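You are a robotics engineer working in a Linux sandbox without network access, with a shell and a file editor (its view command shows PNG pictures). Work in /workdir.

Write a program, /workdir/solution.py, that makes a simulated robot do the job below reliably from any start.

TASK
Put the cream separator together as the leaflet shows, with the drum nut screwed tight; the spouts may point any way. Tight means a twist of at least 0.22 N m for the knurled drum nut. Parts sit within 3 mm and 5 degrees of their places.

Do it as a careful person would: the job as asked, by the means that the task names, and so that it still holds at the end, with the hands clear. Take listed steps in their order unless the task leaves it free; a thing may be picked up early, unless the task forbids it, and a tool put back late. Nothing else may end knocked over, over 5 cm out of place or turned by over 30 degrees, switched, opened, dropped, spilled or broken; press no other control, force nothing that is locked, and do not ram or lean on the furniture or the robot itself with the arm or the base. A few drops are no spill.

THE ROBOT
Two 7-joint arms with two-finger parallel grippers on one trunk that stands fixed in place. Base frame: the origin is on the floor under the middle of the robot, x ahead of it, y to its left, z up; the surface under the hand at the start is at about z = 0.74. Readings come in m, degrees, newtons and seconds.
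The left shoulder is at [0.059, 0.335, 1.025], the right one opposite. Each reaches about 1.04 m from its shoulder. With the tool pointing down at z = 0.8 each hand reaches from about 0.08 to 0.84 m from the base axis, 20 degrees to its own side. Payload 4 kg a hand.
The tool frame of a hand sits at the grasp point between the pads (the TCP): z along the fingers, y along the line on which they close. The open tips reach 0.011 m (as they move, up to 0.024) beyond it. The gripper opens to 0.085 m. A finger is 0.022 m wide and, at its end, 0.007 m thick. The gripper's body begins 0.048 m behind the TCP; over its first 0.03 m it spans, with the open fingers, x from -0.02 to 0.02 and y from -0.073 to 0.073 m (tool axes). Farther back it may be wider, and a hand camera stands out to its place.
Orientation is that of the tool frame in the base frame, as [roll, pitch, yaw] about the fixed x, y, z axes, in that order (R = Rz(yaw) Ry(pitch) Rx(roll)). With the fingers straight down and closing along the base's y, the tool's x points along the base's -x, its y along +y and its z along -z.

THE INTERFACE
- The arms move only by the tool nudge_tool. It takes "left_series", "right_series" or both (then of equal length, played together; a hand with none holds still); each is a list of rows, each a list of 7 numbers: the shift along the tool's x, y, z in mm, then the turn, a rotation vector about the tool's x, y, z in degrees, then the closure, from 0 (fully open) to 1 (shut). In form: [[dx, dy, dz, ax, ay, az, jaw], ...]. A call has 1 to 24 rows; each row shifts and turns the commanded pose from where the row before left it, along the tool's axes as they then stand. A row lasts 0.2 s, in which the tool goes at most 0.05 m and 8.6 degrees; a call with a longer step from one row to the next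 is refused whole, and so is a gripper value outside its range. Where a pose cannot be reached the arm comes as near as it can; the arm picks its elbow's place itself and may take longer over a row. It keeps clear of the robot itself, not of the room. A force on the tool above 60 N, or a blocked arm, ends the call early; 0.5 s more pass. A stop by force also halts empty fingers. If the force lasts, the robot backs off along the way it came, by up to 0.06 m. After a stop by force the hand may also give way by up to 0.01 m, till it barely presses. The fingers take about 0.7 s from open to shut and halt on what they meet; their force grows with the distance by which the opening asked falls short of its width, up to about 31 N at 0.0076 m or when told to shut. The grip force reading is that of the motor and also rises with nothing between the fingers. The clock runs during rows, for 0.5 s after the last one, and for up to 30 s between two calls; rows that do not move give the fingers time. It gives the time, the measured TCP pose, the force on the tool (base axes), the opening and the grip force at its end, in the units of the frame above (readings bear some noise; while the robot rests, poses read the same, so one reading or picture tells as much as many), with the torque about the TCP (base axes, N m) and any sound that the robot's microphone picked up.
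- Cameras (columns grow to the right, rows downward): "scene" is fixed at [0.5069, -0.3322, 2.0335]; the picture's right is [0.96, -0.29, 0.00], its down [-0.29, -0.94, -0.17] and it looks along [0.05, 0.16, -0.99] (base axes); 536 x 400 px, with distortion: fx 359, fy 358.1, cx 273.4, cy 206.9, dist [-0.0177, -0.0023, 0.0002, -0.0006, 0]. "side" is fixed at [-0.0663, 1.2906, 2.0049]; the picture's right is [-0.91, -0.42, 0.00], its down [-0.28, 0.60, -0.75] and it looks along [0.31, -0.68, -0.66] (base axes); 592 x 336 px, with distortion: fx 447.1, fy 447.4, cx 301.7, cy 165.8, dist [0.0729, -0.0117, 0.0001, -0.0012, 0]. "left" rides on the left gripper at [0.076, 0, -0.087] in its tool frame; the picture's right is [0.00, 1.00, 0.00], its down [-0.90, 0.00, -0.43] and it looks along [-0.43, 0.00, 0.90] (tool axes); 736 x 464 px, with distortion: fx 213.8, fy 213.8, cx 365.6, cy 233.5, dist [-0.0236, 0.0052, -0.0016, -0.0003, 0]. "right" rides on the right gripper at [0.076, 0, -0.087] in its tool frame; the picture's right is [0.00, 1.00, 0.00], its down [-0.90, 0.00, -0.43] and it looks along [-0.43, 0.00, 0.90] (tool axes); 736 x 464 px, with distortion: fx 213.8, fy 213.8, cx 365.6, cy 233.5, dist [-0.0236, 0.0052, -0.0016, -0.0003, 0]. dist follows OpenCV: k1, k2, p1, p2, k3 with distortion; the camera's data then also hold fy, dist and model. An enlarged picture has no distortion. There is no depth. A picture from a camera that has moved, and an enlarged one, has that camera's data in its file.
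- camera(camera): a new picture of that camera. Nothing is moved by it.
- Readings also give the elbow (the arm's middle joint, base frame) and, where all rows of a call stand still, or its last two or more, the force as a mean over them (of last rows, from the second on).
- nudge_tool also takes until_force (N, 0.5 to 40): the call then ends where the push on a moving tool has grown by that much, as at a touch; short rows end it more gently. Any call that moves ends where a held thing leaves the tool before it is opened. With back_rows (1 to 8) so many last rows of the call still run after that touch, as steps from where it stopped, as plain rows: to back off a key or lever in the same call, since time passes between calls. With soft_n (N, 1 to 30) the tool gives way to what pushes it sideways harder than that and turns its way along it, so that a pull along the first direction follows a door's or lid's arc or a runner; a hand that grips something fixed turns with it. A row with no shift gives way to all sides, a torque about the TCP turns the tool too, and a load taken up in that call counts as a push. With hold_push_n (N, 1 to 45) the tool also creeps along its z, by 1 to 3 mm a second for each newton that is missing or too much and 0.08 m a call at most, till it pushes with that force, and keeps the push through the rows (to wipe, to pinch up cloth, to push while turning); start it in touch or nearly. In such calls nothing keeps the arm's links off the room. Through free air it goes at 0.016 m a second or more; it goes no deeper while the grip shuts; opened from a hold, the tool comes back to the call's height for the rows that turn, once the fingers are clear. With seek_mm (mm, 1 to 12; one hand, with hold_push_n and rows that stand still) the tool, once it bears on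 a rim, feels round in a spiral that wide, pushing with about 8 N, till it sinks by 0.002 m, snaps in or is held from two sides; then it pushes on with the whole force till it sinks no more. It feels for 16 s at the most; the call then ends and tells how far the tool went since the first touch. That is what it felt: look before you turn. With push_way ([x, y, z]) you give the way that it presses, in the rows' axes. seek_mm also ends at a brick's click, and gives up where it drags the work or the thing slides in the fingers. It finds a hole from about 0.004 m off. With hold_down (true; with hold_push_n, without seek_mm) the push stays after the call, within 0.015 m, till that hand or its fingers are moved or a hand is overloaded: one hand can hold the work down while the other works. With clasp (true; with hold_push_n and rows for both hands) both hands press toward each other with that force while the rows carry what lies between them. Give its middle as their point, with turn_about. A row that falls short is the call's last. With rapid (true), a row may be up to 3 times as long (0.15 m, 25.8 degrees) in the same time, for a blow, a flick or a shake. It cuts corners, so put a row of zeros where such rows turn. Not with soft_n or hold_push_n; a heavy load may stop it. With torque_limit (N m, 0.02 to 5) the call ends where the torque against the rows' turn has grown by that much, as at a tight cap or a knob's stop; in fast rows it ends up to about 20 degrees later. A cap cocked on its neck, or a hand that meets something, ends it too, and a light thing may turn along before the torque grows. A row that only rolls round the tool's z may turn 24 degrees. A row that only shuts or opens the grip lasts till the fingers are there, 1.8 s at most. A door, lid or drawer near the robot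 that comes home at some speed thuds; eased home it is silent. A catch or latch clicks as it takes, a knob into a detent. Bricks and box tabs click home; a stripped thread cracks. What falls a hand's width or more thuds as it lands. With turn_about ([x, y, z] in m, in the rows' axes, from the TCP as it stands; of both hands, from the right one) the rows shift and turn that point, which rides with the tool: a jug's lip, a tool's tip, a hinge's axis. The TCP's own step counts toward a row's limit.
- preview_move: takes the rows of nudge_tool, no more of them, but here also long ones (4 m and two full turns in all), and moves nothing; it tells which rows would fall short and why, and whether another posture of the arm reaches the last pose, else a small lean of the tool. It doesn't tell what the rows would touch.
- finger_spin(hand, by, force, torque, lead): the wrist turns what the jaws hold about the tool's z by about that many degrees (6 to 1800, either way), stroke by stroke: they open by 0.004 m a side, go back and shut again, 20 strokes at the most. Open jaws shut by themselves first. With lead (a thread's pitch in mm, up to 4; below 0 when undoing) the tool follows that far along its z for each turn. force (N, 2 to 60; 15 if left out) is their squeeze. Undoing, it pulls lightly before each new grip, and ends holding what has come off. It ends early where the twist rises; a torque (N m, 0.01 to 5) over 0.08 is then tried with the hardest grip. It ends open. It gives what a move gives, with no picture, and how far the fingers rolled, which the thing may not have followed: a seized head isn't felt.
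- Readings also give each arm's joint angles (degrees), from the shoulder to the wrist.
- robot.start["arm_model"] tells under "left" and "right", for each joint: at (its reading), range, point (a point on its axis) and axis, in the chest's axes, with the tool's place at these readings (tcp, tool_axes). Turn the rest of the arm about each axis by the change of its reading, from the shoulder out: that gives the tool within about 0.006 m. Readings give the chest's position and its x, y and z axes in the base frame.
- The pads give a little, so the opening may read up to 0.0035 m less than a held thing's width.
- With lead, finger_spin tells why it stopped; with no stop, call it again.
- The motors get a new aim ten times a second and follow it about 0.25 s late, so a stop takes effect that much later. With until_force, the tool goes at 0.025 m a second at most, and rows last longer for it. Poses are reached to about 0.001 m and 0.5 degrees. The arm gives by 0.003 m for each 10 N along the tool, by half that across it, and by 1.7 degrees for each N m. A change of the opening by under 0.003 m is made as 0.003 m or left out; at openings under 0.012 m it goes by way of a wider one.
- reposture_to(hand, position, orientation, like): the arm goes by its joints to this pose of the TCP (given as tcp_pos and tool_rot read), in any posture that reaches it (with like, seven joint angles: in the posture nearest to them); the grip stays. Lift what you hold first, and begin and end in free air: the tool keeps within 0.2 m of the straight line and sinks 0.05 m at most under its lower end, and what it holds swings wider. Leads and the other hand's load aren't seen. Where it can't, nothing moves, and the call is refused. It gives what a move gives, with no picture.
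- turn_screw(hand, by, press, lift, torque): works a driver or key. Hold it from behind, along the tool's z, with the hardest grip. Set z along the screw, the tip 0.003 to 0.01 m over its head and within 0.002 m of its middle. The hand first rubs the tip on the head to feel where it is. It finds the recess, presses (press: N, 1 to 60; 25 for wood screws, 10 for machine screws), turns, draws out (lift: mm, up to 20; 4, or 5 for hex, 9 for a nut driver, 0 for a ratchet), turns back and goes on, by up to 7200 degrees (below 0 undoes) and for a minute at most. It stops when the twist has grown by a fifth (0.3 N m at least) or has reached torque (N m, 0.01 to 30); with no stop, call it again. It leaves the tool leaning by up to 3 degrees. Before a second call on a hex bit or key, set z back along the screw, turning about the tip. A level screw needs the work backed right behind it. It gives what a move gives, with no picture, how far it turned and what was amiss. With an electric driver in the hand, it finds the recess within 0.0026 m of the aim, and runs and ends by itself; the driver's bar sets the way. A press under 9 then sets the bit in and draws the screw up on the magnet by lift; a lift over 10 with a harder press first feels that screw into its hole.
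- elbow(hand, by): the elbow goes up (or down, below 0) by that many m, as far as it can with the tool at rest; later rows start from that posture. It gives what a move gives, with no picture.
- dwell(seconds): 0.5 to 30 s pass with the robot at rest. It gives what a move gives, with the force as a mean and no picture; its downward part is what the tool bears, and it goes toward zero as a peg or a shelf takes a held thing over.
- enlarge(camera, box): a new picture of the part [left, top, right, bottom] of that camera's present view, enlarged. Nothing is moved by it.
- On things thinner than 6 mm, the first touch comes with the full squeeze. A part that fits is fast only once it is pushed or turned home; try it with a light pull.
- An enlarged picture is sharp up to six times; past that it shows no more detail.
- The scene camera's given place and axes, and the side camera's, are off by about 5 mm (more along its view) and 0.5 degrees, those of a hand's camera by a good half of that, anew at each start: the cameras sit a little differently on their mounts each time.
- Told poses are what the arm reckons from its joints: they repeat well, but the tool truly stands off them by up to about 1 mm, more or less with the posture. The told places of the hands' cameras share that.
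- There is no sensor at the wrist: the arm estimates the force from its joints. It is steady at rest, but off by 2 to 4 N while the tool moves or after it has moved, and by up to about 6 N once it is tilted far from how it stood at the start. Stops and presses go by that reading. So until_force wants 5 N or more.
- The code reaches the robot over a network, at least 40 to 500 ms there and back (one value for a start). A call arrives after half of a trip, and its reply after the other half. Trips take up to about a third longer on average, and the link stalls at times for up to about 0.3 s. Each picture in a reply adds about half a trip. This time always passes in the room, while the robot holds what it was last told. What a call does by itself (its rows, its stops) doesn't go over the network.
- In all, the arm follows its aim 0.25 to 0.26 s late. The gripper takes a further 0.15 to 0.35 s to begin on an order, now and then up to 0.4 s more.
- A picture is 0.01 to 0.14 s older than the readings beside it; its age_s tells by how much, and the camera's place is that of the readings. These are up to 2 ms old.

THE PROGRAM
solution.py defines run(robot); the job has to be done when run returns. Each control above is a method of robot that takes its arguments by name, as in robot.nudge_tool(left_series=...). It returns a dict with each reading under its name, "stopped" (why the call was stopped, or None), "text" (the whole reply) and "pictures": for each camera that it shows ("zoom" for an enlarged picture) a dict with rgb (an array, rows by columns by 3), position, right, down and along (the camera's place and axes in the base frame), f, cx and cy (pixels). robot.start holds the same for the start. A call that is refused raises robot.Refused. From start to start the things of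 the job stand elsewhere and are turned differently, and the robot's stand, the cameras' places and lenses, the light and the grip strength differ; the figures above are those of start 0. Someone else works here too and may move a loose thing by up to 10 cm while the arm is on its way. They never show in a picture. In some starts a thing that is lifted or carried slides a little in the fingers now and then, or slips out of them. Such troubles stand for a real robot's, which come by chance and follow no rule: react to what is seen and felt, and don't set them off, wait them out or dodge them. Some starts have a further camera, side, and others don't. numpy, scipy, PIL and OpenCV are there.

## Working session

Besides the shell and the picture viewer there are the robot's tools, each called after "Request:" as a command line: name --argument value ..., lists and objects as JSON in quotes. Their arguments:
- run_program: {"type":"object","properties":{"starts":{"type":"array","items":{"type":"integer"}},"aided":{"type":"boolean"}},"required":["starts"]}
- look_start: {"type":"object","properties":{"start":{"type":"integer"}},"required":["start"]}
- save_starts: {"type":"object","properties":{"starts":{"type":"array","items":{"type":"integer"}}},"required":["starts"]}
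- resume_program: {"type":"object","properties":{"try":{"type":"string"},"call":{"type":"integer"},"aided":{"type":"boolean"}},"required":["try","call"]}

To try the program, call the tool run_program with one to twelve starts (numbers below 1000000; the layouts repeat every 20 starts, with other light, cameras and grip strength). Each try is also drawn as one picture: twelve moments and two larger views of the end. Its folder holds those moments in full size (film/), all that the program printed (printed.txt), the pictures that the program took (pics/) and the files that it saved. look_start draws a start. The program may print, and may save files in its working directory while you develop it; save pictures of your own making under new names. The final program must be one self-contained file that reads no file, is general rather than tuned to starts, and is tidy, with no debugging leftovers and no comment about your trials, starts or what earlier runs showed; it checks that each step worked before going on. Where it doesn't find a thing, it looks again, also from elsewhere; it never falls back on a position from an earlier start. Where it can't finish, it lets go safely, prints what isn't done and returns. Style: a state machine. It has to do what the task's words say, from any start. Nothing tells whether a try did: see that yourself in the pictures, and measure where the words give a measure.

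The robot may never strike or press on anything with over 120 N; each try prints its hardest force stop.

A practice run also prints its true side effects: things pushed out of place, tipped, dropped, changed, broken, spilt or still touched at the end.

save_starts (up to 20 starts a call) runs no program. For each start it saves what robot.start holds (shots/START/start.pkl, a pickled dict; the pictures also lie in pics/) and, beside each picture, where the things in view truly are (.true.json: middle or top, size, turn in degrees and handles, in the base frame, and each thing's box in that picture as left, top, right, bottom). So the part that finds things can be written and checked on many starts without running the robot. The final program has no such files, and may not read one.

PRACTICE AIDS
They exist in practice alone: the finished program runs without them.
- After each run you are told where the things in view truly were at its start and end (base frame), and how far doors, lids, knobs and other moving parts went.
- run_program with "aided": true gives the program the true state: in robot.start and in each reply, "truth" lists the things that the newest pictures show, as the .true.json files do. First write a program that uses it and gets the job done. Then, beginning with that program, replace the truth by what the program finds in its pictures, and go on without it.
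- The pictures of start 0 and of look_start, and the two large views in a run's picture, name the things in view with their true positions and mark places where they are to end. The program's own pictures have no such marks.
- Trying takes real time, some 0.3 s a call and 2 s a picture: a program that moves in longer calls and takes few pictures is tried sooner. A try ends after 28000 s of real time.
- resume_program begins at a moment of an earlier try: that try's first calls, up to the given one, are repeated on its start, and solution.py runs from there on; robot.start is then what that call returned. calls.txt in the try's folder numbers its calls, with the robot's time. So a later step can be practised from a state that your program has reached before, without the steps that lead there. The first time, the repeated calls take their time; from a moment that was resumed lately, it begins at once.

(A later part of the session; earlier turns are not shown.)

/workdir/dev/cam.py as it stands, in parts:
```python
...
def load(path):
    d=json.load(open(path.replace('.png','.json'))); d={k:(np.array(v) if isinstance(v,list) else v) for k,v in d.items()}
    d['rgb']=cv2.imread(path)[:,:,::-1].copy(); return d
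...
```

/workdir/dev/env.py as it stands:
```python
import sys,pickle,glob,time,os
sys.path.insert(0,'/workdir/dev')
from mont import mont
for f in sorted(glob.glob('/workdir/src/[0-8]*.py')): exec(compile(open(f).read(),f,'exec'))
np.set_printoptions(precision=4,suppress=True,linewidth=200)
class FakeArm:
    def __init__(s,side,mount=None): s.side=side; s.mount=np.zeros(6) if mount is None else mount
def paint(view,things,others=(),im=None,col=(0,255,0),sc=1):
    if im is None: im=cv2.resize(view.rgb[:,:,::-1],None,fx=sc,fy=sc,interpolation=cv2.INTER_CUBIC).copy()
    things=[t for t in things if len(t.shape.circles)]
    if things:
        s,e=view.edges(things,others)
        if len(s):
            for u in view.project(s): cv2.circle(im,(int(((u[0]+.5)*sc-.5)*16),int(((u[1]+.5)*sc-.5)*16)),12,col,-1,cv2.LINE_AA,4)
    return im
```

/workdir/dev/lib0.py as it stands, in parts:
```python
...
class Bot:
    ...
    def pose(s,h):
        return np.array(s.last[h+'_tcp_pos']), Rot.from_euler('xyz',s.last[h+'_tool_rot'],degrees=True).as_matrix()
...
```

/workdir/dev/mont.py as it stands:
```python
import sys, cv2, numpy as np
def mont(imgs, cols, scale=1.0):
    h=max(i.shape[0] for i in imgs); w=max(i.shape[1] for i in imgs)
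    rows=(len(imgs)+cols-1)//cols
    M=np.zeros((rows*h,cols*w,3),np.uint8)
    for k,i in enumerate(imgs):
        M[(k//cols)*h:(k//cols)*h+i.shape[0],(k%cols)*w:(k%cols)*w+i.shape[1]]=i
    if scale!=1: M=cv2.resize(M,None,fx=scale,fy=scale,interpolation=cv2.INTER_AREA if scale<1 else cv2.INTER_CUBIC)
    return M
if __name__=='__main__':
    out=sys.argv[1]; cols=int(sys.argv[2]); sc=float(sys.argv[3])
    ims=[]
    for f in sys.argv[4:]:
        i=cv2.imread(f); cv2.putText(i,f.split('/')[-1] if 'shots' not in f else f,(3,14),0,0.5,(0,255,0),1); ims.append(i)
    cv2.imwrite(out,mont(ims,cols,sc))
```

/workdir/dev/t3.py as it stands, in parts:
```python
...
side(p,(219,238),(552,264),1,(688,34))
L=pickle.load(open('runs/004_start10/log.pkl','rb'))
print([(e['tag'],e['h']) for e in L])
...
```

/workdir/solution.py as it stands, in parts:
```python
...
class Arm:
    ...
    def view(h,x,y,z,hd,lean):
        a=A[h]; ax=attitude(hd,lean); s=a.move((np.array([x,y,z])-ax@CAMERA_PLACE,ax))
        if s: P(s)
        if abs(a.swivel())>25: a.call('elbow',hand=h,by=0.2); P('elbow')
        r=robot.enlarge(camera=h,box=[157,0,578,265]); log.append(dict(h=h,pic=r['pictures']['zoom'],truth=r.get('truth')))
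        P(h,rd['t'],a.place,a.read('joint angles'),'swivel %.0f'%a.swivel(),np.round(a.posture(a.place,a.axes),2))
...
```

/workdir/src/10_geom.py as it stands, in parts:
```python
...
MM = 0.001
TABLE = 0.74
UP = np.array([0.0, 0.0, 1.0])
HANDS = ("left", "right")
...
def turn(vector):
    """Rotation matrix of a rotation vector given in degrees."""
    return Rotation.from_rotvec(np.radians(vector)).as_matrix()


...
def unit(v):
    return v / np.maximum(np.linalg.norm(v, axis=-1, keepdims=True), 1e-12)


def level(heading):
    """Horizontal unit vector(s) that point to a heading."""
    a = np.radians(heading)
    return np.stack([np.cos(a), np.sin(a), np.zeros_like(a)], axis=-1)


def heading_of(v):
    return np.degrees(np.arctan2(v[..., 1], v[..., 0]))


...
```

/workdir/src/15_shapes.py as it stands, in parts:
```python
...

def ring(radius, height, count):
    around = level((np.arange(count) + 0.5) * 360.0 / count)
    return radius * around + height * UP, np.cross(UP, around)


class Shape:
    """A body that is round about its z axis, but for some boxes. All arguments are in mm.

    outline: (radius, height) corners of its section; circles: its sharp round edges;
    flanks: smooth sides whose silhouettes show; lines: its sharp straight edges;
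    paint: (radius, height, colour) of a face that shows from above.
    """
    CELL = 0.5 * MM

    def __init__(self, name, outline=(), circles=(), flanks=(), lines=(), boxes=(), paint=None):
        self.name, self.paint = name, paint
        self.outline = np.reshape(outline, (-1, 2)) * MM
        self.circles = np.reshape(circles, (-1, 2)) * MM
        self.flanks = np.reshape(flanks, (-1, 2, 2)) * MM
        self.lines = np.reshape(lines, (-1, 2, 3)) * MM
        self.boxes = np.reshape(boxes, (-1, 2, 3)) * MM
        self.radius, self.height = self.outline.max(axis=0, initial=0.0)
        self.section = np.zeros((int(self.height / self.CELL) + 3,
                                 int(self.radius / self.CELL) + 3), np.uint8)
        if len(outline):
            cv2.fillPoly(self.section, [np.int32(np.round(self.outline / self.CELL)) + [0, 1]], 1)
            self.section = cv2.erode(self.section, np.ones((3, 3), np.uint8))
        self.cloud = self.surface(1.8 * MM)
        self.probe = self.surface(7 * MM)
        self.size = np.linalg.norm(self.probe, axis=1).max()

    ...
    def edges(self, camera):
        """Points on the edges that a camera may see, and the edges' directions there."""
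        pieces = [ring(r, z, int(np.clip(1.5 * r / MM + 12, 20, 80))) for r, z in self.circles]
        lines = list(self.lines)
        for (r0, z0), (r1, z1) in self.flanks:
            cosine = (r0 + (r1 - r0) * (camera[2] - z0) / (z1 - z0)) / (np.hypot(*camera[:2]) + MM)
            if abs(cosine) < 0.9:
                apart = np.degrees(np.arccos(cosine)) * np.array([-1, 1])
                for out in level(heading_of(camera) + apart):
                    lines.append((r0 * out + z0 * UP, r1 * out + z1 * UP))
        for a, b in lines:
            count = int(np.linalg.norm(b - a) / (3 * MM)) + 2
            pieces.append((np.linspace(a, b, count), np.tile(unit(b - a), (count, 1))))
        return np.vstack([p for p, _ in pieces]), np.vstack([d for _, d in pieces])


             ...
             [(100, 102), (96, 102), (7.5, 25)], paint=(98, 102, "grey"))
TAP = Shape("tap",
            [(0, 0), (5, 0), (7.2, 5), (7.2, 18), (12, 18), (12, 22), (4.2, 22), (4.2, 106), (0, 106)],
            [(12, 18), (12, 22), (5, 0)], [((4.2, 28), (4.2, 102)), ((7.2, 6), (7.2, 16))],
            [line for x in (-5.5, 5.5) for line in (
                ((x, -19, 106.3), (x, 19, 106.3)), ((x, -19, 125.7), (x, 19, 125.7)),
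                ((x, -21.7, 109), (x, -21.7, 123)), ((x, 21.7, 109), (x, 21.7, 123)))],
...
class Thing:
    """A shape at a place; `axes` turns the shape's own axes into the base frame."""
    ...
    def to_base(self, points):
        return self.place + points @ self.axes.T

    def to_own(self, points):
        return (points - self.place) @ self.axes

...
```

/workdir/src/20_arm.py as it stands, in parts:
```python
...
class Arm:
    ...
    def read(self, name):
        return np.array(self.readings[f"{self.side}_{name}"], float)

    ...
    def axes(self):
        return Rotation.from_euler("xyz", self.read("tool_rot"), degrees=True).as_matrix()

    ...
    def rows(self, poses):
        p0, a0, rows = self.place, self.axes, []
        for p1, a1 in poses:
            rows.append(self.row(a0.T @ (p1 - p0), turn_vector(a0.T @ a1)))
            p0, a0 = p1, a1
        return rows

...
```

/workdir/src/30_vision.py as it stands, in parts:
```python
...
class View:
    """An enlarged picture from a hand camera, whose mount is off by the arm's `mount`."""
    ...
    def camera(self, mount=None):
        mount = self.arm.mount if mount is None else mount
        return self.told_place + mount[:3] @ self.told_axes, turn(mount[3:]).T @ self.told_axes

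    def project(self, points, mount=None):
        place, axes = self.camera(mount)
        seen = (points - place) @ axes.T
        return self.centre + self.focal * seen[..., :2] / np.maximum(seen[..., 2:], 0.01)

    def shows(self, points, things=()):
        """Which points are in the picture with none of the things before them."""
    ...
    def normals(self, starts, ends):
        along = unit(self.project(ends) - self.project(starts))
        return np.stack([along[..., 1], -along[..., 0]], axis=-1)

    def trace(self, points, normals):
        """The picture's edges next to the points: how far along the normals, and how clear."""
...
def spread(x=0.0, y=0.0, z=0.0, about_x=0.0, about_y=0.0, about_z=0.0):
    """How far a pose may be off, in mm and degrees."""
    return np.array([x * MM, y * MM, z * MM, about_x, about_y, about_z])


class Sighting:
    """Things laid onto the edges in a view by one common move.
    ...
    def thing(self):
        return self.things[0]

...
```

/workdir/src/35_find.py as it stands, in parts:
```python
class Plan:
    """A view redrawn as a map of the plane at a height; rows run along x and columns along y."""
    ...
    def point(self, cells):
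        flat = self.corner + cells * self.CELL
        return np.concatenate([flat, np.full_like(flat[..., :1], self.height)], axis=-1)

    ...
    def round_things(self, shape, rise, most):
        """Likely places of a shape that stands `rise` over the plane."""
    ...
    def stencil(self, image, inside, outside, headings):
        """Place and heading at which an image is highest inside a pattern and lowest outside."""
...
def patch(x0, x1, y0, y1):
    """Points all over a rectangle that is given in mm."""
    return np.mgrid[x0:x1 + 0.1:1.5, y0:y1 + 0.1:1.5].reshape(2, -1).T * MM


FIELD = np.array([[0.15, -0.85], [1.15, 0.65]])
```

View /workdir/dev/m1.png

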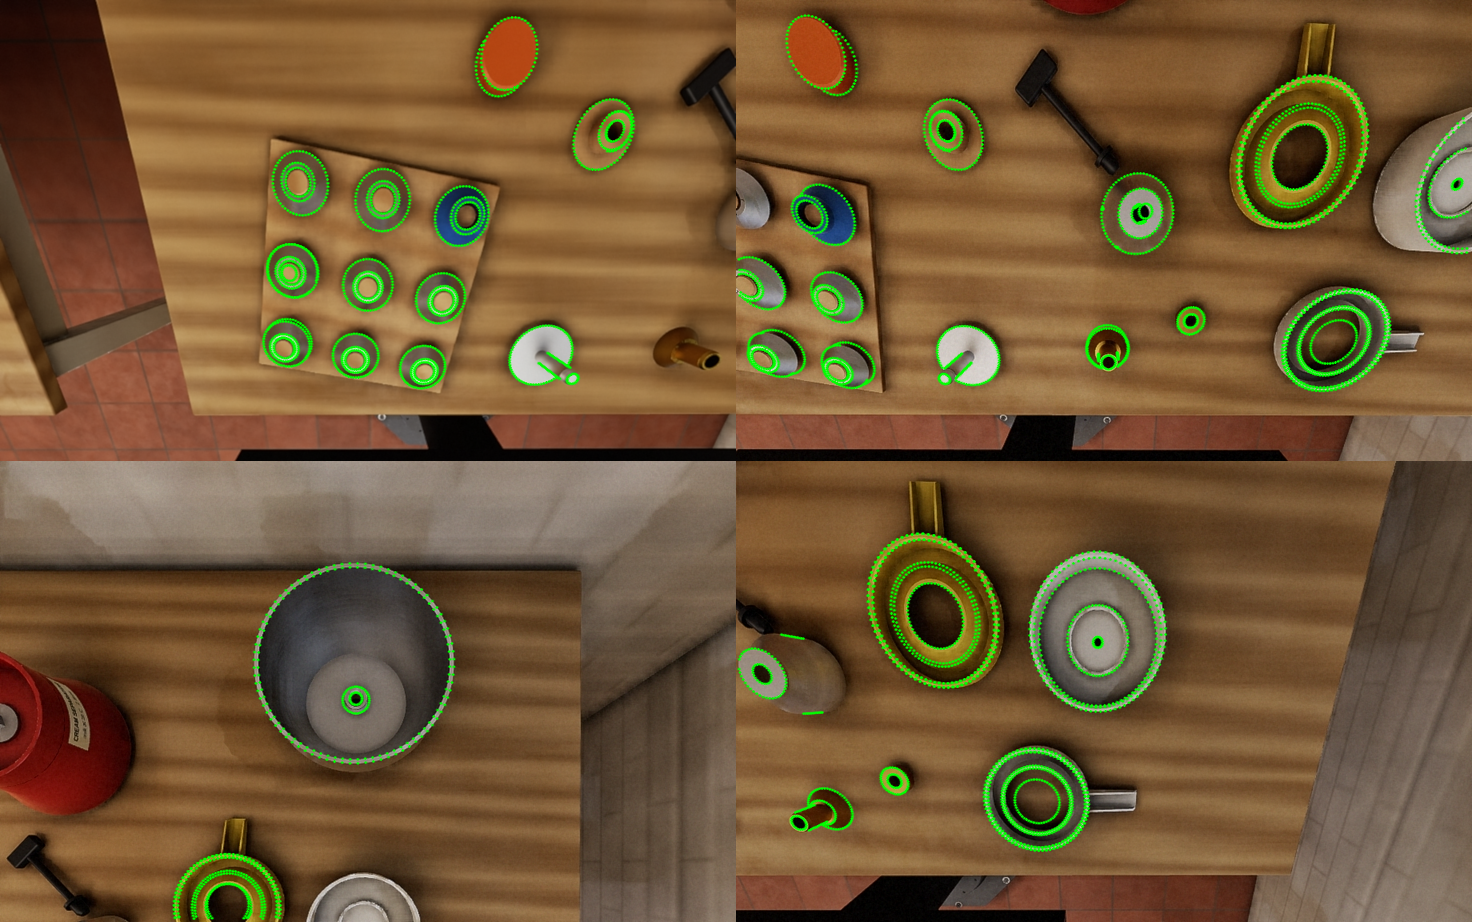

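```bash
cd /workdir && python3 - <<'E'
s=open('src/35_find.py').read()
s=s.replace('''

FIELD = np.array([[0.15, -0.85], [1.15, 0.65]])
''','''

def tint(rgb):
    """Redness and blueness of colours, whatever their brightness."""
    light = np.log(np.float32(rgb) + 8)
    return light[..., ::2] - light[..., 1:2]


def has_paint(view, thing):
    radius, height, name = thing.shape.paint
    points = thing.to_base(ring(radius * MM, height * MM, 24)[0])
    points = points[view.shows(points, [thing])]
    if len(points) < 4:
        return False
    colour = tint(view.colour(points)) - view.arm.wood
    return bool(np.all((colour > PAINTS[name][0]) & (colour < PAINTS[name][1])))


def merit(sighting):
    return sighting.count * (sighting.support - 0.6)


def sight_round_things(plan, shape, rises, others=()):
    """All sightings in a plan of an upright shape that stands at one of some heights."""
    sightings = []
    for rise in rises:
        for place in plan.round_things(shape, rise, 12 if shape is DISC else 3):
            if np.all((place[:2] > FIELD[0]) & (place[:2] < FIELD[1])):
                seen = Sighting(plan.view, [Thing(shape, place)], others, spread(1.5, 1.5, 2))
                whole = len(shape.edges(seen.thing.to_own(plan.eye))[0])
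                if (seen.support > 0.68 and seen.count > 0.4 * whole
                        and has_paint(plan.view, seen.thing)):
                    seen.height = place[2]
                    sightings.append(seen)
    return sightings


def lying_tap(middle, heading):
    """The tap on the table, where it rests on collar and head; `heading` is from head to tip."""
    along = unit(-level(heading) - 0.058 * UP)
    across = unit(np.cross(along, UP))
    place = np.array([*middle[:2], TABLE + 9.5 * MM]) - 63 * MM * along
    return Thing(TAP, place, np.stack([np.cross(across, along), across, along], axis=1))


def sight_tap(view, others=()):
    """The lying tap, found as a dark T on a lighter ground; None if the view shows none."""
    plan = Plan(view, TABLE + 10 * MM)
    light = plan.rgb.max(axis=-1)
    dark = np.clip(1.6 - 2 * light / (np.median(light[plan.open > 0]) + 1), 0, 1)
    inside = np.vstack([patch(-61, -45, -19, 19), patch(-43, 60, -3, 3), patch(42, 58, -6, 6)])
    outside = np.vstack([patch(-33, 32, 12, 18), patch(-33, 32, -18, -12), patch(-74, -71, -19, 19)])
    score, middle, heading = plan.stencil(dark, inside, outside, np.arange(0, 360, 8))
    if score < 0.4:
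        return None
    seen = Sighting(view, [lying_tap(middle, heading)], others, spread(2, 2, about_z=3), middle)
    return seen if seen.support > 0.45 else None


def sight_leaflet(view):
    """The leaflet, found by the pale strip along its foot, and how clearly it stood out."""
    plan = Plan(view)
    pale = np.clip((tint(plan.rgb) - view.arm.wood) @ [-0.5, 1.0] / 0.45, 0, 1)
    outside = np.vstack([patch(-14, -3, -205, 205), patch(-14, 9, 217, 240), patch(-14, 9, -240, -217)])
    score, place, heading = plan.stencil(pale, patch(2, 14, -205, 205), outside, np.arange(-30, 31, 2))
    return score, Thing(LEAFLET, place, turn(heading * UP) @ turn([0, 30, 0]))


def calibrate(arm, groups):
    """Finds how a hand camera sits, from groups of sightings of one resting thing each."""
    groups = [[s for s in group if s.view.arm is arm] for group in groups]
    groups = [group for group in groups if group]
    views = list({id(s.view): s.view for group in groups for s in group}.values())
    doubt = np.r_[spread(3, 3, 3, 0.3, 0.3, 0.3), np.tile([0.5 * MM], 3 * len(views)),
                  np.tile([0.02, 0.02, 0.5 * MM], len(groups))]
    normal, right = np.eye(len(doubt)), np.zeros(len(doubt))
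    for number, group in enumerate(groups):
        for seen in group:
            points = seen.points + [*group[0].thing.place[:2], seen.height]

            def misses(change):
                pixels = seen.view.project(points + change[6:], change[:6])
                return seen.targets - (pixels * seen.normals).sum(-1)

            now = misses(np.zeros(9))
            slopes = np.array([(now - misses(step)) / 1e-4 for step in np.eye(9) * 1e-4])
            own = np.r_[0:6, 6 + 3 * views.index(seen.view) + np.arange(3),
                        6 + 3 * (len(views) + number) + np.arange(3)]
            slopes = np.vstack([slopes, slopes[6:]]) * doubt[own, None]
            normal[np.ix_(own, own)] += slopes @ slopes.T
            right[own] += slopes @ now
    arm.mount = (np.linalg.solve(normal, right) * doubt)[:6]
''')
s='''FIELD = np.array([[0.15, -0.85], [1.15, 0.65]])
# Lowest and highest tint of each paint, counted from that of the table's wood.
PAINTS = {"red": ((0.5, -9), (9, 9)), "orange": ((0.25, -9), (0.95, 0.1)),
          "yellow": ((-0.35, -9), (0.25, -0.2)), "brass": ((-0.35, -9), (0.6, -0.1)),
          "wood": ((-0.2, -0.2), (0.2, 0.25)), "grey": ((-0.65, 0.15), (0.0, 0.9)),
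          "blue": ((-9, 0.7), (-0.55, 9))}


'''+s
open('src/35_find.py','w').write(s)
E
cat > dev/t4.py <<'E'
exec(open('/workdir/dev/env.py').read())
SH=[MOTOR,DRUM_BASE,DISTRIBUTOR,DISC,PARTING_CONE,HOOD,NUT,SKIM_SPOUT,CREAM_SPOUT,CHAMBER,FLOAT,BOWL,STAND]
ims=[]; stats={}
for d in sys.argv[1:]:
    L=pickle.load(open(d+'/log.pkl','rb')); A={h:FakeArm(h) for h in HANDS}
    V=[View(e['pic'],A[e['h']]) for e in L]; PL=[Plan(v) for v in V]
    for a in A.values():
        px=np.vstack([p.rgb[(p.open>0)&(p.point(np.indices(p.open.shape).transpose(1,2,0))[...,0]>0.3)][::5] for p in PL if p.view.arm is a])
        h,xe,ye=np.histogram2d(*tint(px).T,bins=50,range=[[0,1],[-1.2,-0.2]]); i,j=np.unravel_index(cv2.GaussianBlur(h,(0,0),1.5).argmax(),h.shape)
        a.wood=np.array([xe[i],ye[j]])+0.01
    t=time.time()
    S=[g for p in PL for s in SH for g in sight_round_things(p,s,[PEG_SHELF if s in(DISC,PARTING_CONE) else 0])]
    groups=[]
    for g in sorted(S,key=merit,reverse=True):
        for G in groups:
            dd=np.linalg.norm((G[0].thing.place-g.thing.place)[:2])
            if G[0].thing.shape is g.thing.shape and dd<0.015: G.append(g); break
        else: groups.append([g])
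    groups.sort(key=lambda G:-sum(map(merit,G))); keep=[]
    for G in groups:
        if all(np.linalg.norm((G[0].thing.place-K[0].thing.place)[:2])>0.8*(G[0].thing.shape.radius+K[0].thing.shape.radius) for K in keep): keep.append(G)
    for a in A.values(): calibrate(a,keep)
    print(d,'%.1fs'%(time.time()-t),[(a.wood,a.mount*[1e3,1e3,1e3,1,1,1]) for a in A.values()])
    print('  ',' '.join('%s:%d/%.0f'%(G[0].thing.shape.name[-5:],len(G),sum(map(merit,G))) for G in keep),len(keep))
    truth=[t for e in L for t in (e['truth'] or [])] if L[0]['truth'] else []
    for G in keep:
        for g in G:
            s=g.thing.shape; pts=g.thing.to_base(ring(s.paint[0]*MM,s.paint[1]*MM,24)[0])
            stats.setdefault(s.name,[]).append([*(tint(g.view.colour(pts))-g.view.arm.wood),g.support])
    t=time.time(); taps=[sight_tap(v) for v in V]; print('   tap',[None if g is None else (round(g.support,2),g.count,g.pivot[:2].round(3).tolist()) for g in taps],'%.1f'%(time.time()-t))
    lf=[sight_leaflet(V[i]) for i in (0,5)]; print('   leaflet',[(round(s,2),t.place[:2].round(3).tolist(),round(heading_of(t.axes[:,0]))) for s,t in lf])
    g=max([g for g in taps if g],key=lambda g:g.count,default=None)
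    if g:
        im=paint(g.view,g.things,sc=2); u=(g.view.project(g.pivot)*2).astype(int); im=cv2.copyMakeBorder(im,150,150,150,150,0)[u[1]:u[1]+300,u[0]:u[0]+300]; ims.append(im)
for k,v in stats.items(): v=np.array(v); print('%-14s'%k,len(v),v.min(0).round(2),np.median(v,0).round(2),v.max(0).round(2))
cv2.imwrite('dev/m1.png',mont(ims,4))
E
python3 dev/t4.py runs/007_* runs/008_*
```

```text
runs/007_start18 14.3s [(array([ 0.33, -0.55]), array([-0.0344, -2.1897, -0.6306, -0.1598,  0.1685,  0.1509])), (array([ 0.33, -0.51]), array([ 1.6131, -0.2086,  0.2312, -0.1369,  0.1739, -0.0515]))]
   spout:6/384 spout:3/363  disc:4/165 stand:5/163  base:3/151 amber:3/148  hood:4/132  disc:4/132  disc:3/130  disc:3/122  disc:3/117  disc:3/105 m nut:4/98 butor:3/96 bowl:2/91 float:4/89  base:2/82  disc:3/81  cone:2/68  disc:3/46 20
   tap [(0.59, 101, [0.601, -0.126]), None, None, None, (0.46, 82, [0.603, -0.132]), None, None, None, None, None] 4.0
   leaflet [(0.96, [0.721, 0.25], 0), (0.91, [1.0, -0.16], 0)]
runs/007_start2 15.2s [(array([ 0.33, -0.53]), array([ 1.3999,  0.8803, -6.4021, -0.2774, -0.0394, -0.0846])), (array([ 0.31, -0.47]), array([ 0.6585,  0.0118, -1.8992, -0.1718,  0.2755,  0.1031]))]
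   spout:6/377 spout:3/335 amber:5/243  base:4/215 bowl:2/137  disc:3/134  disc:4/130  cone:4/126  disc:6/124  base:3/116 stand:4/112  disc:4/110  hood:4/103  disc:3/97  disc:4/95  disc:4/94 butor:3/84 m nut:3/67  disc:2/41 float:2/26 20
   tap [None, None, None, None, None, None, None, None, None, None] 3.6
   leaflet [(0.99, [0.772, 0.223], 6), (0.87, [1.051, -0.16], 0)]
runs/008_start20 13.9s [(array([ 0.29, -0.57]), array([ 3.679 , -1.9157,  7.4908,  0.0464,  0.0284, -0.1227])), (array([ 0.29, -0.53]), array([-4.3203,  2.1503, -2.6801,  0.0544,  0.2207,  0.0856]))]
   spout:6/486 spout:3/338 amber:5/274  base:4/225  cone:5/183  disc:4/155 stand:4/141  disc:3/135  disc:4/130  disc:3/125  disc:3/120  base:3/115  disc:4/100  disc:3/97  hood:3/88 bowl:2/81  disc:3/77 float:2/44 butor:2/41 m nut:2/39 20
   tap [None, None, None, None, None, None, None, None, None, None] 3.2
   leaflet [(0.93, [0.813, 0.17], -4), (0.82, [0.813, 0.168], -4)]
runs/008_start21 13.6s [(array([ 0.29, -0.51]), array([ 3.4664,  0.7792, -5.5192, -0.2596,  0.2102, -0.0215])), (array([ 0.25, -0.43]), array([-0.1632,  1.0312, -4.0647,  0.1062,  0.207 ,  0.0497]))]
   spout:6/407 spout:3/332 amber:3/143  base:3/138 stand:4/130  disc:4/125  cone:4/113  disc:3/109 bowl:2/100  disc:4/97  disc:4/95  disc:3/95 butor:4/89  base:2/79  disc:2/76  disc:3/72  hood:3/71  disc:3/59 m nut:2/49 float:2/23 20
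   tap [None, None, None, None, None, None, None, None, None, None] 3.4
   leaflet [(0.94, [0.774, 0.265], -6), (0.85, [1.001, -0.089], 0)]
runs/008_start23 15.2s [(array([ 0.31, -0.51]), array([ 1.9367,  0.4111,  1.0079, -0.3045,  0.1483,  0.0526])), (array([ 0.29, -0.49]), array([-0.0609,  0.8802, -2.4664, -0.3363,  0.1093,  0.0797]))]
   spout:6/696  base:6/415  hood:6/221 m nut:6/144  disc:3/120  disc:4/107  disc:3/105  disc:4/102  disc:3/97  disc:3/97 stand:2/73 butor:6/70  cone:2/68  disc:1/46  disc:1/33  base:1/26 float:1/20 17
   tap [None, None, None, None, None, None, None, None, None, None] 3.6
   leaflet [(0.95, [0.812, 0.134], 2), (0.34, [0.182, -0.757], 0)]
runs/008_start24 16.2s [(array([ 0.25, -0.47]), array([-1.0554,  2.3744, -7.2623,  0.0226, -0.3432,  0.0869])), (array([ 0.29, -0.51]), array([ 0.1283,  1.7445, -3.5749,  0.1126, -0.2121, -0.1067]))]
   spout:6/699 spout:6/499  base:6/418 stand:7/279  hood:6/221 m nut:6/78  disc:3/76  disc:3/61  cone:1/37  disc:2/36  base:1/32  disc:1/30  disc:1/28  disc:2/27  disc:1/22 float:1/15 16
   tap [None, None, None, None, (0.51, 50, [0.972, -0.347]), None, None, None, None, (0.46, 51, [0.972, -0.361])] 4.1
   leaflet [(0.95, [0.793, 0.047], -6), (0.4, [0.152, -0.863], 0)]
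runs/008_start28 15.0s [(array([ 0.39, -0.59]), array([-0.7025,  2.5481, -3.8033,  0.0808,  0.112 , -0.0768])), (array([ 0.37, -0.49]), array([-0.0247,  0.9526, -1.9344,  0.1244,  0.0377,  0.0269]))]
   spout:6/713 spout:7/543 amber:6/444  base:6/282  disc:3/130 float:6/130  disc:3/129  disc:3/125  disc:3/122  disc:3/107  disc:3/94  disc:2/89  disc:2/80  cone:2/79 stand:1/40  base:1/33 butor:1/29 m nut:1/9 18
   tap [None, None, None, None, None, None, None, None, None, None] 3.5
   leaflet [(0.95, [0.689, 0.215], -8), (0.28, [0.234, -0.592], -2)]
runs/008_start35 14.6s [(array([ 0.35, -0.63]), array([ 0.3684,  0.6369,  2.4172, -0.1228,  0.1393, -0.0847])), (array([ 0.31, -0.53]), array([ 0.1118, -1.2761,  2.6108, -0.0288, -0.2967, -0.1332]))]
   spout:6/727 spout:6/453  base:6/301 m nut:6/146  disc:3/129  disc:3/113  disc:3/99  disc:2/89  disc:2/73 float:2/41  disc:1/41  disc:1/39  disc:1/38 stand:1/35  cone:1/34  base:1/33  hood:1/21 17
   tap [(0.6, 103, [0.613, -0.119]), None, None, None, None, None, None, None, None, None] 3.5
   leaflet [(0.96, [0.705, 0.096], 4), (0.31, [0.195, -0.458], 28)]
cream spout    43 [-0.06 -1.13  0.92] [-0.01 -0.86  0.99] [ 0.08 -0.7   1.  ]
skim spout     36 [-0.31  0.3   0.95] [-0.26  0.43  0.98] [-0.14  0.48  1.  ]
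cone disc      182 [-0.35  0.05  0.68] [-0.19  0.4   0.92] [0.02 0.58 1.  ]
stand          28 [-0.05 -0.16  0.84] [0.01 0.01 0.92] [0.07 0.06 0.98]
motor base     38 [0.56 0.21 0.88] [1.07 0.28 0.97] [1.23 0.61 0.99]
float chamber  22 [-0.32  0.41  0.79] [-0.29  0.46  0.95] [-0.23  0.48  0.99]
drum hood      27 [-0.36  0.42  0.85] [-0.28  0.47  1.  ] [-0.22  0.62  1.  ]
drum nut       30 [-0.23 -0.73  0.79] [-0.12 -0.32  1.  ] [ 0.08 -0.1   1.  ]
distributor    19 [ 0.27 -1.01  0.71] [ 0.31 -0.78  0.83] [ 0.37 -0.69  0.92]
bowl           8 [-0.23  0.01  0.81] [-0.18  0.4   0.96] [0.02 0.42 0.99]
float          20 [ 0.35 -0.58  0.76] [ 0.53 -0.46  0.9 ] [ 0.57 -0.18  0.99]
drum base      14 [-0.33  0.4   0.84] [-0.28  0.49  0.89] [-0.22  0.57  1.  ]
parting cone   21 [-1.06  0.04  0.82] [-0.79  1.01  0.93] [0.06 1.2  0.98]
```

View /workdir/dev/m1.png

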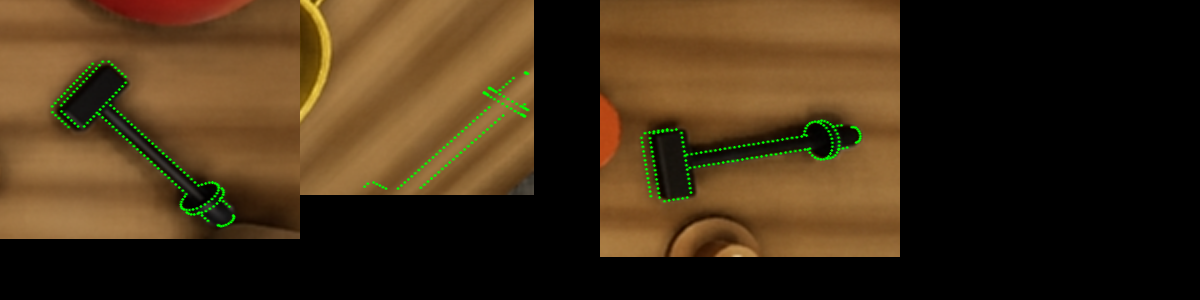

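```bash
cd /workdir && python3 - <<'E'
s=open('src/15_shapes.py').read()
s=s.replace('''    flanks: smooth sides whose silhouettes show; lines: its sharp straight edges;
    paint: (radius, height, colour) of a face that shows from above.
''','''    flanks: smooth sides whose silhouettes show; boxes: (low, high) corners, whose silhouettes
    count if the body has no paint; paint: (radius, height, colour) of a face seen from above.
''')
s=s.replace("flanks=(), lines=(), boxes=()","flanks=(), boxes=()").replace("        self.lines = np.reshape(lines, (-1, 2, 3)) * MM\n","")
s=s.replace('''        lines = list(self.lines)
''','''        lines = [] if self.paint else [l for box in self.boxes for l in box_silhouette(box, camera)]
''')
s=s.replace('''def ring(radius''','''def box_silhouette(box, camera):
    """The edges of a box between a face that a camera sees and one that it doesn't."""
    facing = np.array([camera < box[0], camera > box[1]])
    for along in range(3):
        a, b = (along + 1) % 3, (along + 2) % 3
        for side_a, side_b in np.ndindex(2, 2):
            if facing[side_a, a] != facing[side_b, b]:
                line = box * 0.85 + box[::-1] * 0.15
                line[:, a], line[:, b] = box[side_a, a], box[side_b, b]
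                yield line


def ring(radius''')
a=s.index('TAP = Shape'); b=s.index('STAND = ')
s=s[:a]+'''TAP = Shape("tap",
            [(0, 0), (5, 0), (7, 5), (7, 18), (12, 18), (12, 22), (4, 22), (4, 106), (0, 106)],
            [(12, 18), (12, 22), (5, 0)], [((4, 28), (4, 102)), ((7, 6), (7, 16))],
            [((-6, -21, 106), (6, 21, 126))])
'''+s[b:]
open('src/15_shapes.py','w').write(s)
E
cat > dev/t5.py <<'E'
exec(open('/workdir/dev/env.py').read())
from scipy.optimize import minimize
L=pickle.load(open('runs/004_start10/log.pkl','rb')); A=FakeArm('left',np.array([-0.0043,0,0.0044,0,0,0]))
V=[View(L[i]['pic'],A) for i in (4,5,6,2,3)]
def mk(p):
    rt,zt,rp,z0,z1,rc,rs,h0,h1,w,t=p
    return Shape('tap',[(0,0),(rt,0),(rp,zt),(rp,z0),(rc,z0),(rc,z1),(rs,z1),(rs,h0),(0,h0)],[(rc,z0),(rc,z1),(rt,0)],[((rs,28),(rs,102)),((rp,6),(rp,16))],[((-t,-w,h0),(t,w,h1))])
p=np.array([5,5,7,18,22,12,4,106,126,21,6.])
Shape.surface0=Shape.surface; Shape.surface=lambda s,sp:s.surface0(0.02)
T=lying_tap(np.array([0.717,0.040,0]),0); pose=[T]*len(V)
for it in range(8):
    sh=mk(p); rows=[];rhs=[]
    for k,v in enumerate(V[:2]):
        g=Sighting(v,[Thing(sh,pose[k].place,pose[k].axes)],[],spread(2,2,0,0,0,2)*(1 if it==0 else .3)); pose[k]=g.thing
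        th=g.thing; cam=th.to_own(v.camera()[0]); P,D=sh.edges(cam); S=th.to_base(P); n=v.normals(S,th.to_base(P+2e-4*D)); ok=v.shows(S,[th])
        gaps,cl=v.trace(S,n); J=[]
        for j in range(len(p)):
            q=p.copy(); q[j]+=0.01; P2,_=mk(q).edges(cam)
            if len(P2)!=len(P): q[j]-=0.02; P2,_=mk(q).edges(cam); P2=2*P-P2
            J.append(((v.project(th.to_base(P2))-v.project(S))*n).sum(-1)/0.01)
        for d in np.eye(3)[:2]: J.append(((v.project(S+d*1e-5)-v.project(S))*n).sum(-1)/0.01)
        J=np.array(J).T; J=np.c_[J[:,:-2],J[:,-2:]*(k==0),J[:,-2:]*(k==1)]; w=np.sqrt(cl*ok*(cl>0.5))
        rows.append(J*w[:,None]); rhs.append(gaps*w)
    J=np.vstack(rows); r=np.concatenate(rhs); d=np.linalg.solve(J.T@J+np.eye(J.shape[1])*8,J.T@r); p+=d[:len(p)]
    print(p.round(1),g.support,r.std())
ims=[]
for k,v in enumerate(V[:2]):
    im=paint(v,[Thing(mk(p),pose[k].place,pose[k].axes)],sc=2); ims.append(im[:900,500:1200])
cv2.imwrite('dev/m1.png',mont(ims,2))
E
python3 dev/t5.py
```

```text
[  4.5   5.    7.2  17.8  21.8  11.9   4.2 105.6 126.   20.9   5.6] 0.6305732484076433 0.6047776823099624
[  4.5   5.    7.2  17.7  21.8  11.9   4.2 105.4 126.   20.9   5.5] 0.7467532467532467 0.38228086885548096
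[  4.6   5.    7.2  17.6  21.7  11.9   4.2 105.3 126.   20.9   5.3] 0.7682119205298014 0.33541683440862297
[  4.7   5.    7.2  17.5  21.6  11.9   4.2 105.3 126.   20.9   5.3] 0.7682119205298014 0.3254001710506051
[  4.7   5.    7.2  17.5  21.6  11.9   4.2 105.2 126.   20.9   5.3] 0.7682119205298014 0.3149967954971405
[  4.8   5.    7.2  17.4  21.5  11.9   4.2 105.2 126.   20.9   5.4] 0.7419354838709677 0.3227556162926948
[  4.8   5.    7.2  17.4  21.5  11.9   4.2 105.1 126.   20.9   5.4] 0.7467532467532467 0.32114493013883655
[  4.9   5.    7.2  17.4  21.4  11.9   4.2 105.1 126.   20.9   5.5] 0.7402597402597403 0.3524285985542969
```

View /workdir/dev/m1.png

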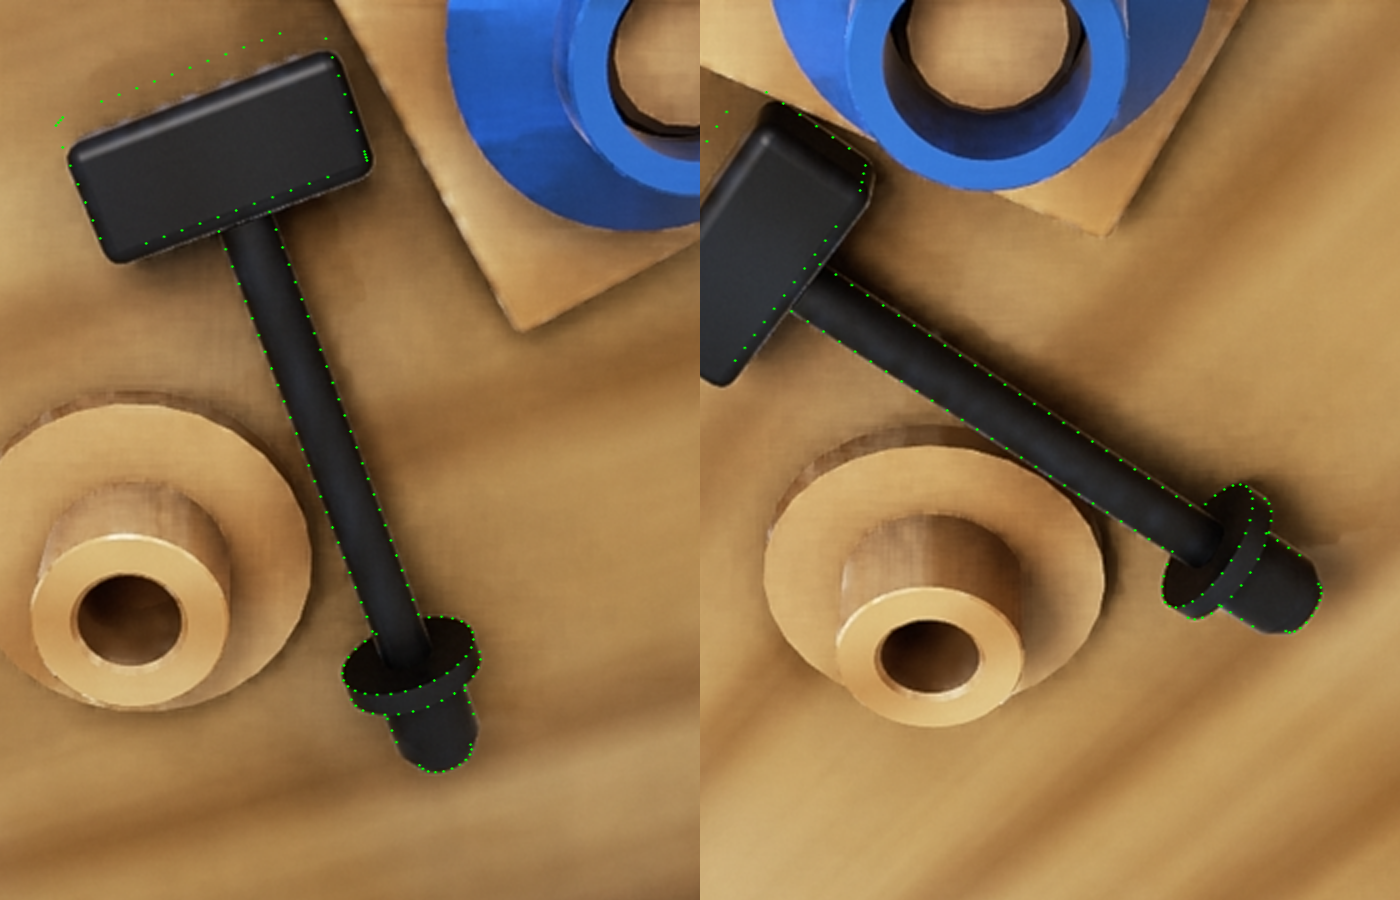

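```bash
cd /workdir && sed -i 's/^p=np.array.*/p=np.array([4.8,5,7.2,17.5,21.5,12,4.2,104,121.5,20.7,7.])/; s/(1 if it==0 else .3)/(1 if it==0 else .5)/; s/spread(2,2,0,0,0,2)/spread(2,2,1,0,1,2)/' dev/t5.py && sed -i 's/im\[:900,500:1200\]/im[:900,400:1200]/' dev/t5.py && python3 dev/t5.py
```

```text
[  4.8   5.    7.2  17.4  21.5  11.9   4.2 103.8 121.5  20.7   6.3] 0.7987421383647799 0.47828790021925505
[  4.9   5.    7.2  17.4  21.5  11.9   4.2 103.7 121.5  20.8   6. ] 0.7880794701986755 0.40883279452625837
[  4.9   5.    7.2  17.3  21.5  11.9   4.2 103.7 121.5  20.9   5.8] 0.8441558441558441 0.37316717516856207
[  4.9   5.    7.2  17.3  21.4  11.9   4.2 103.6 121.4  20.9   5.7] 0.8506493506493507 0.3590941586052882
[  4.9   5.    7.2  17.3  21.4  11.9   4.2 103.6 121.4  20.9   5.7] 0.8441558441558441 0.3573037056724757
[  4.9   5.    7.2  17.3  21.4  11.9   4.2 103.5 121.3  20.9   5.7] 0.8441558441558441 0.35861115554102607
[  5.    5.    7.2  17.3  21.4  11.9   4.2 103.5 121.3  20.9   5.7] 0.8506493506493507 0.35578464420940675
[  5.    5.    7.2  17.2  21.4  11.9   4.2 103.5 121.3  20.9   5.7] 0.8506493506493507 0.35573492485689456
```

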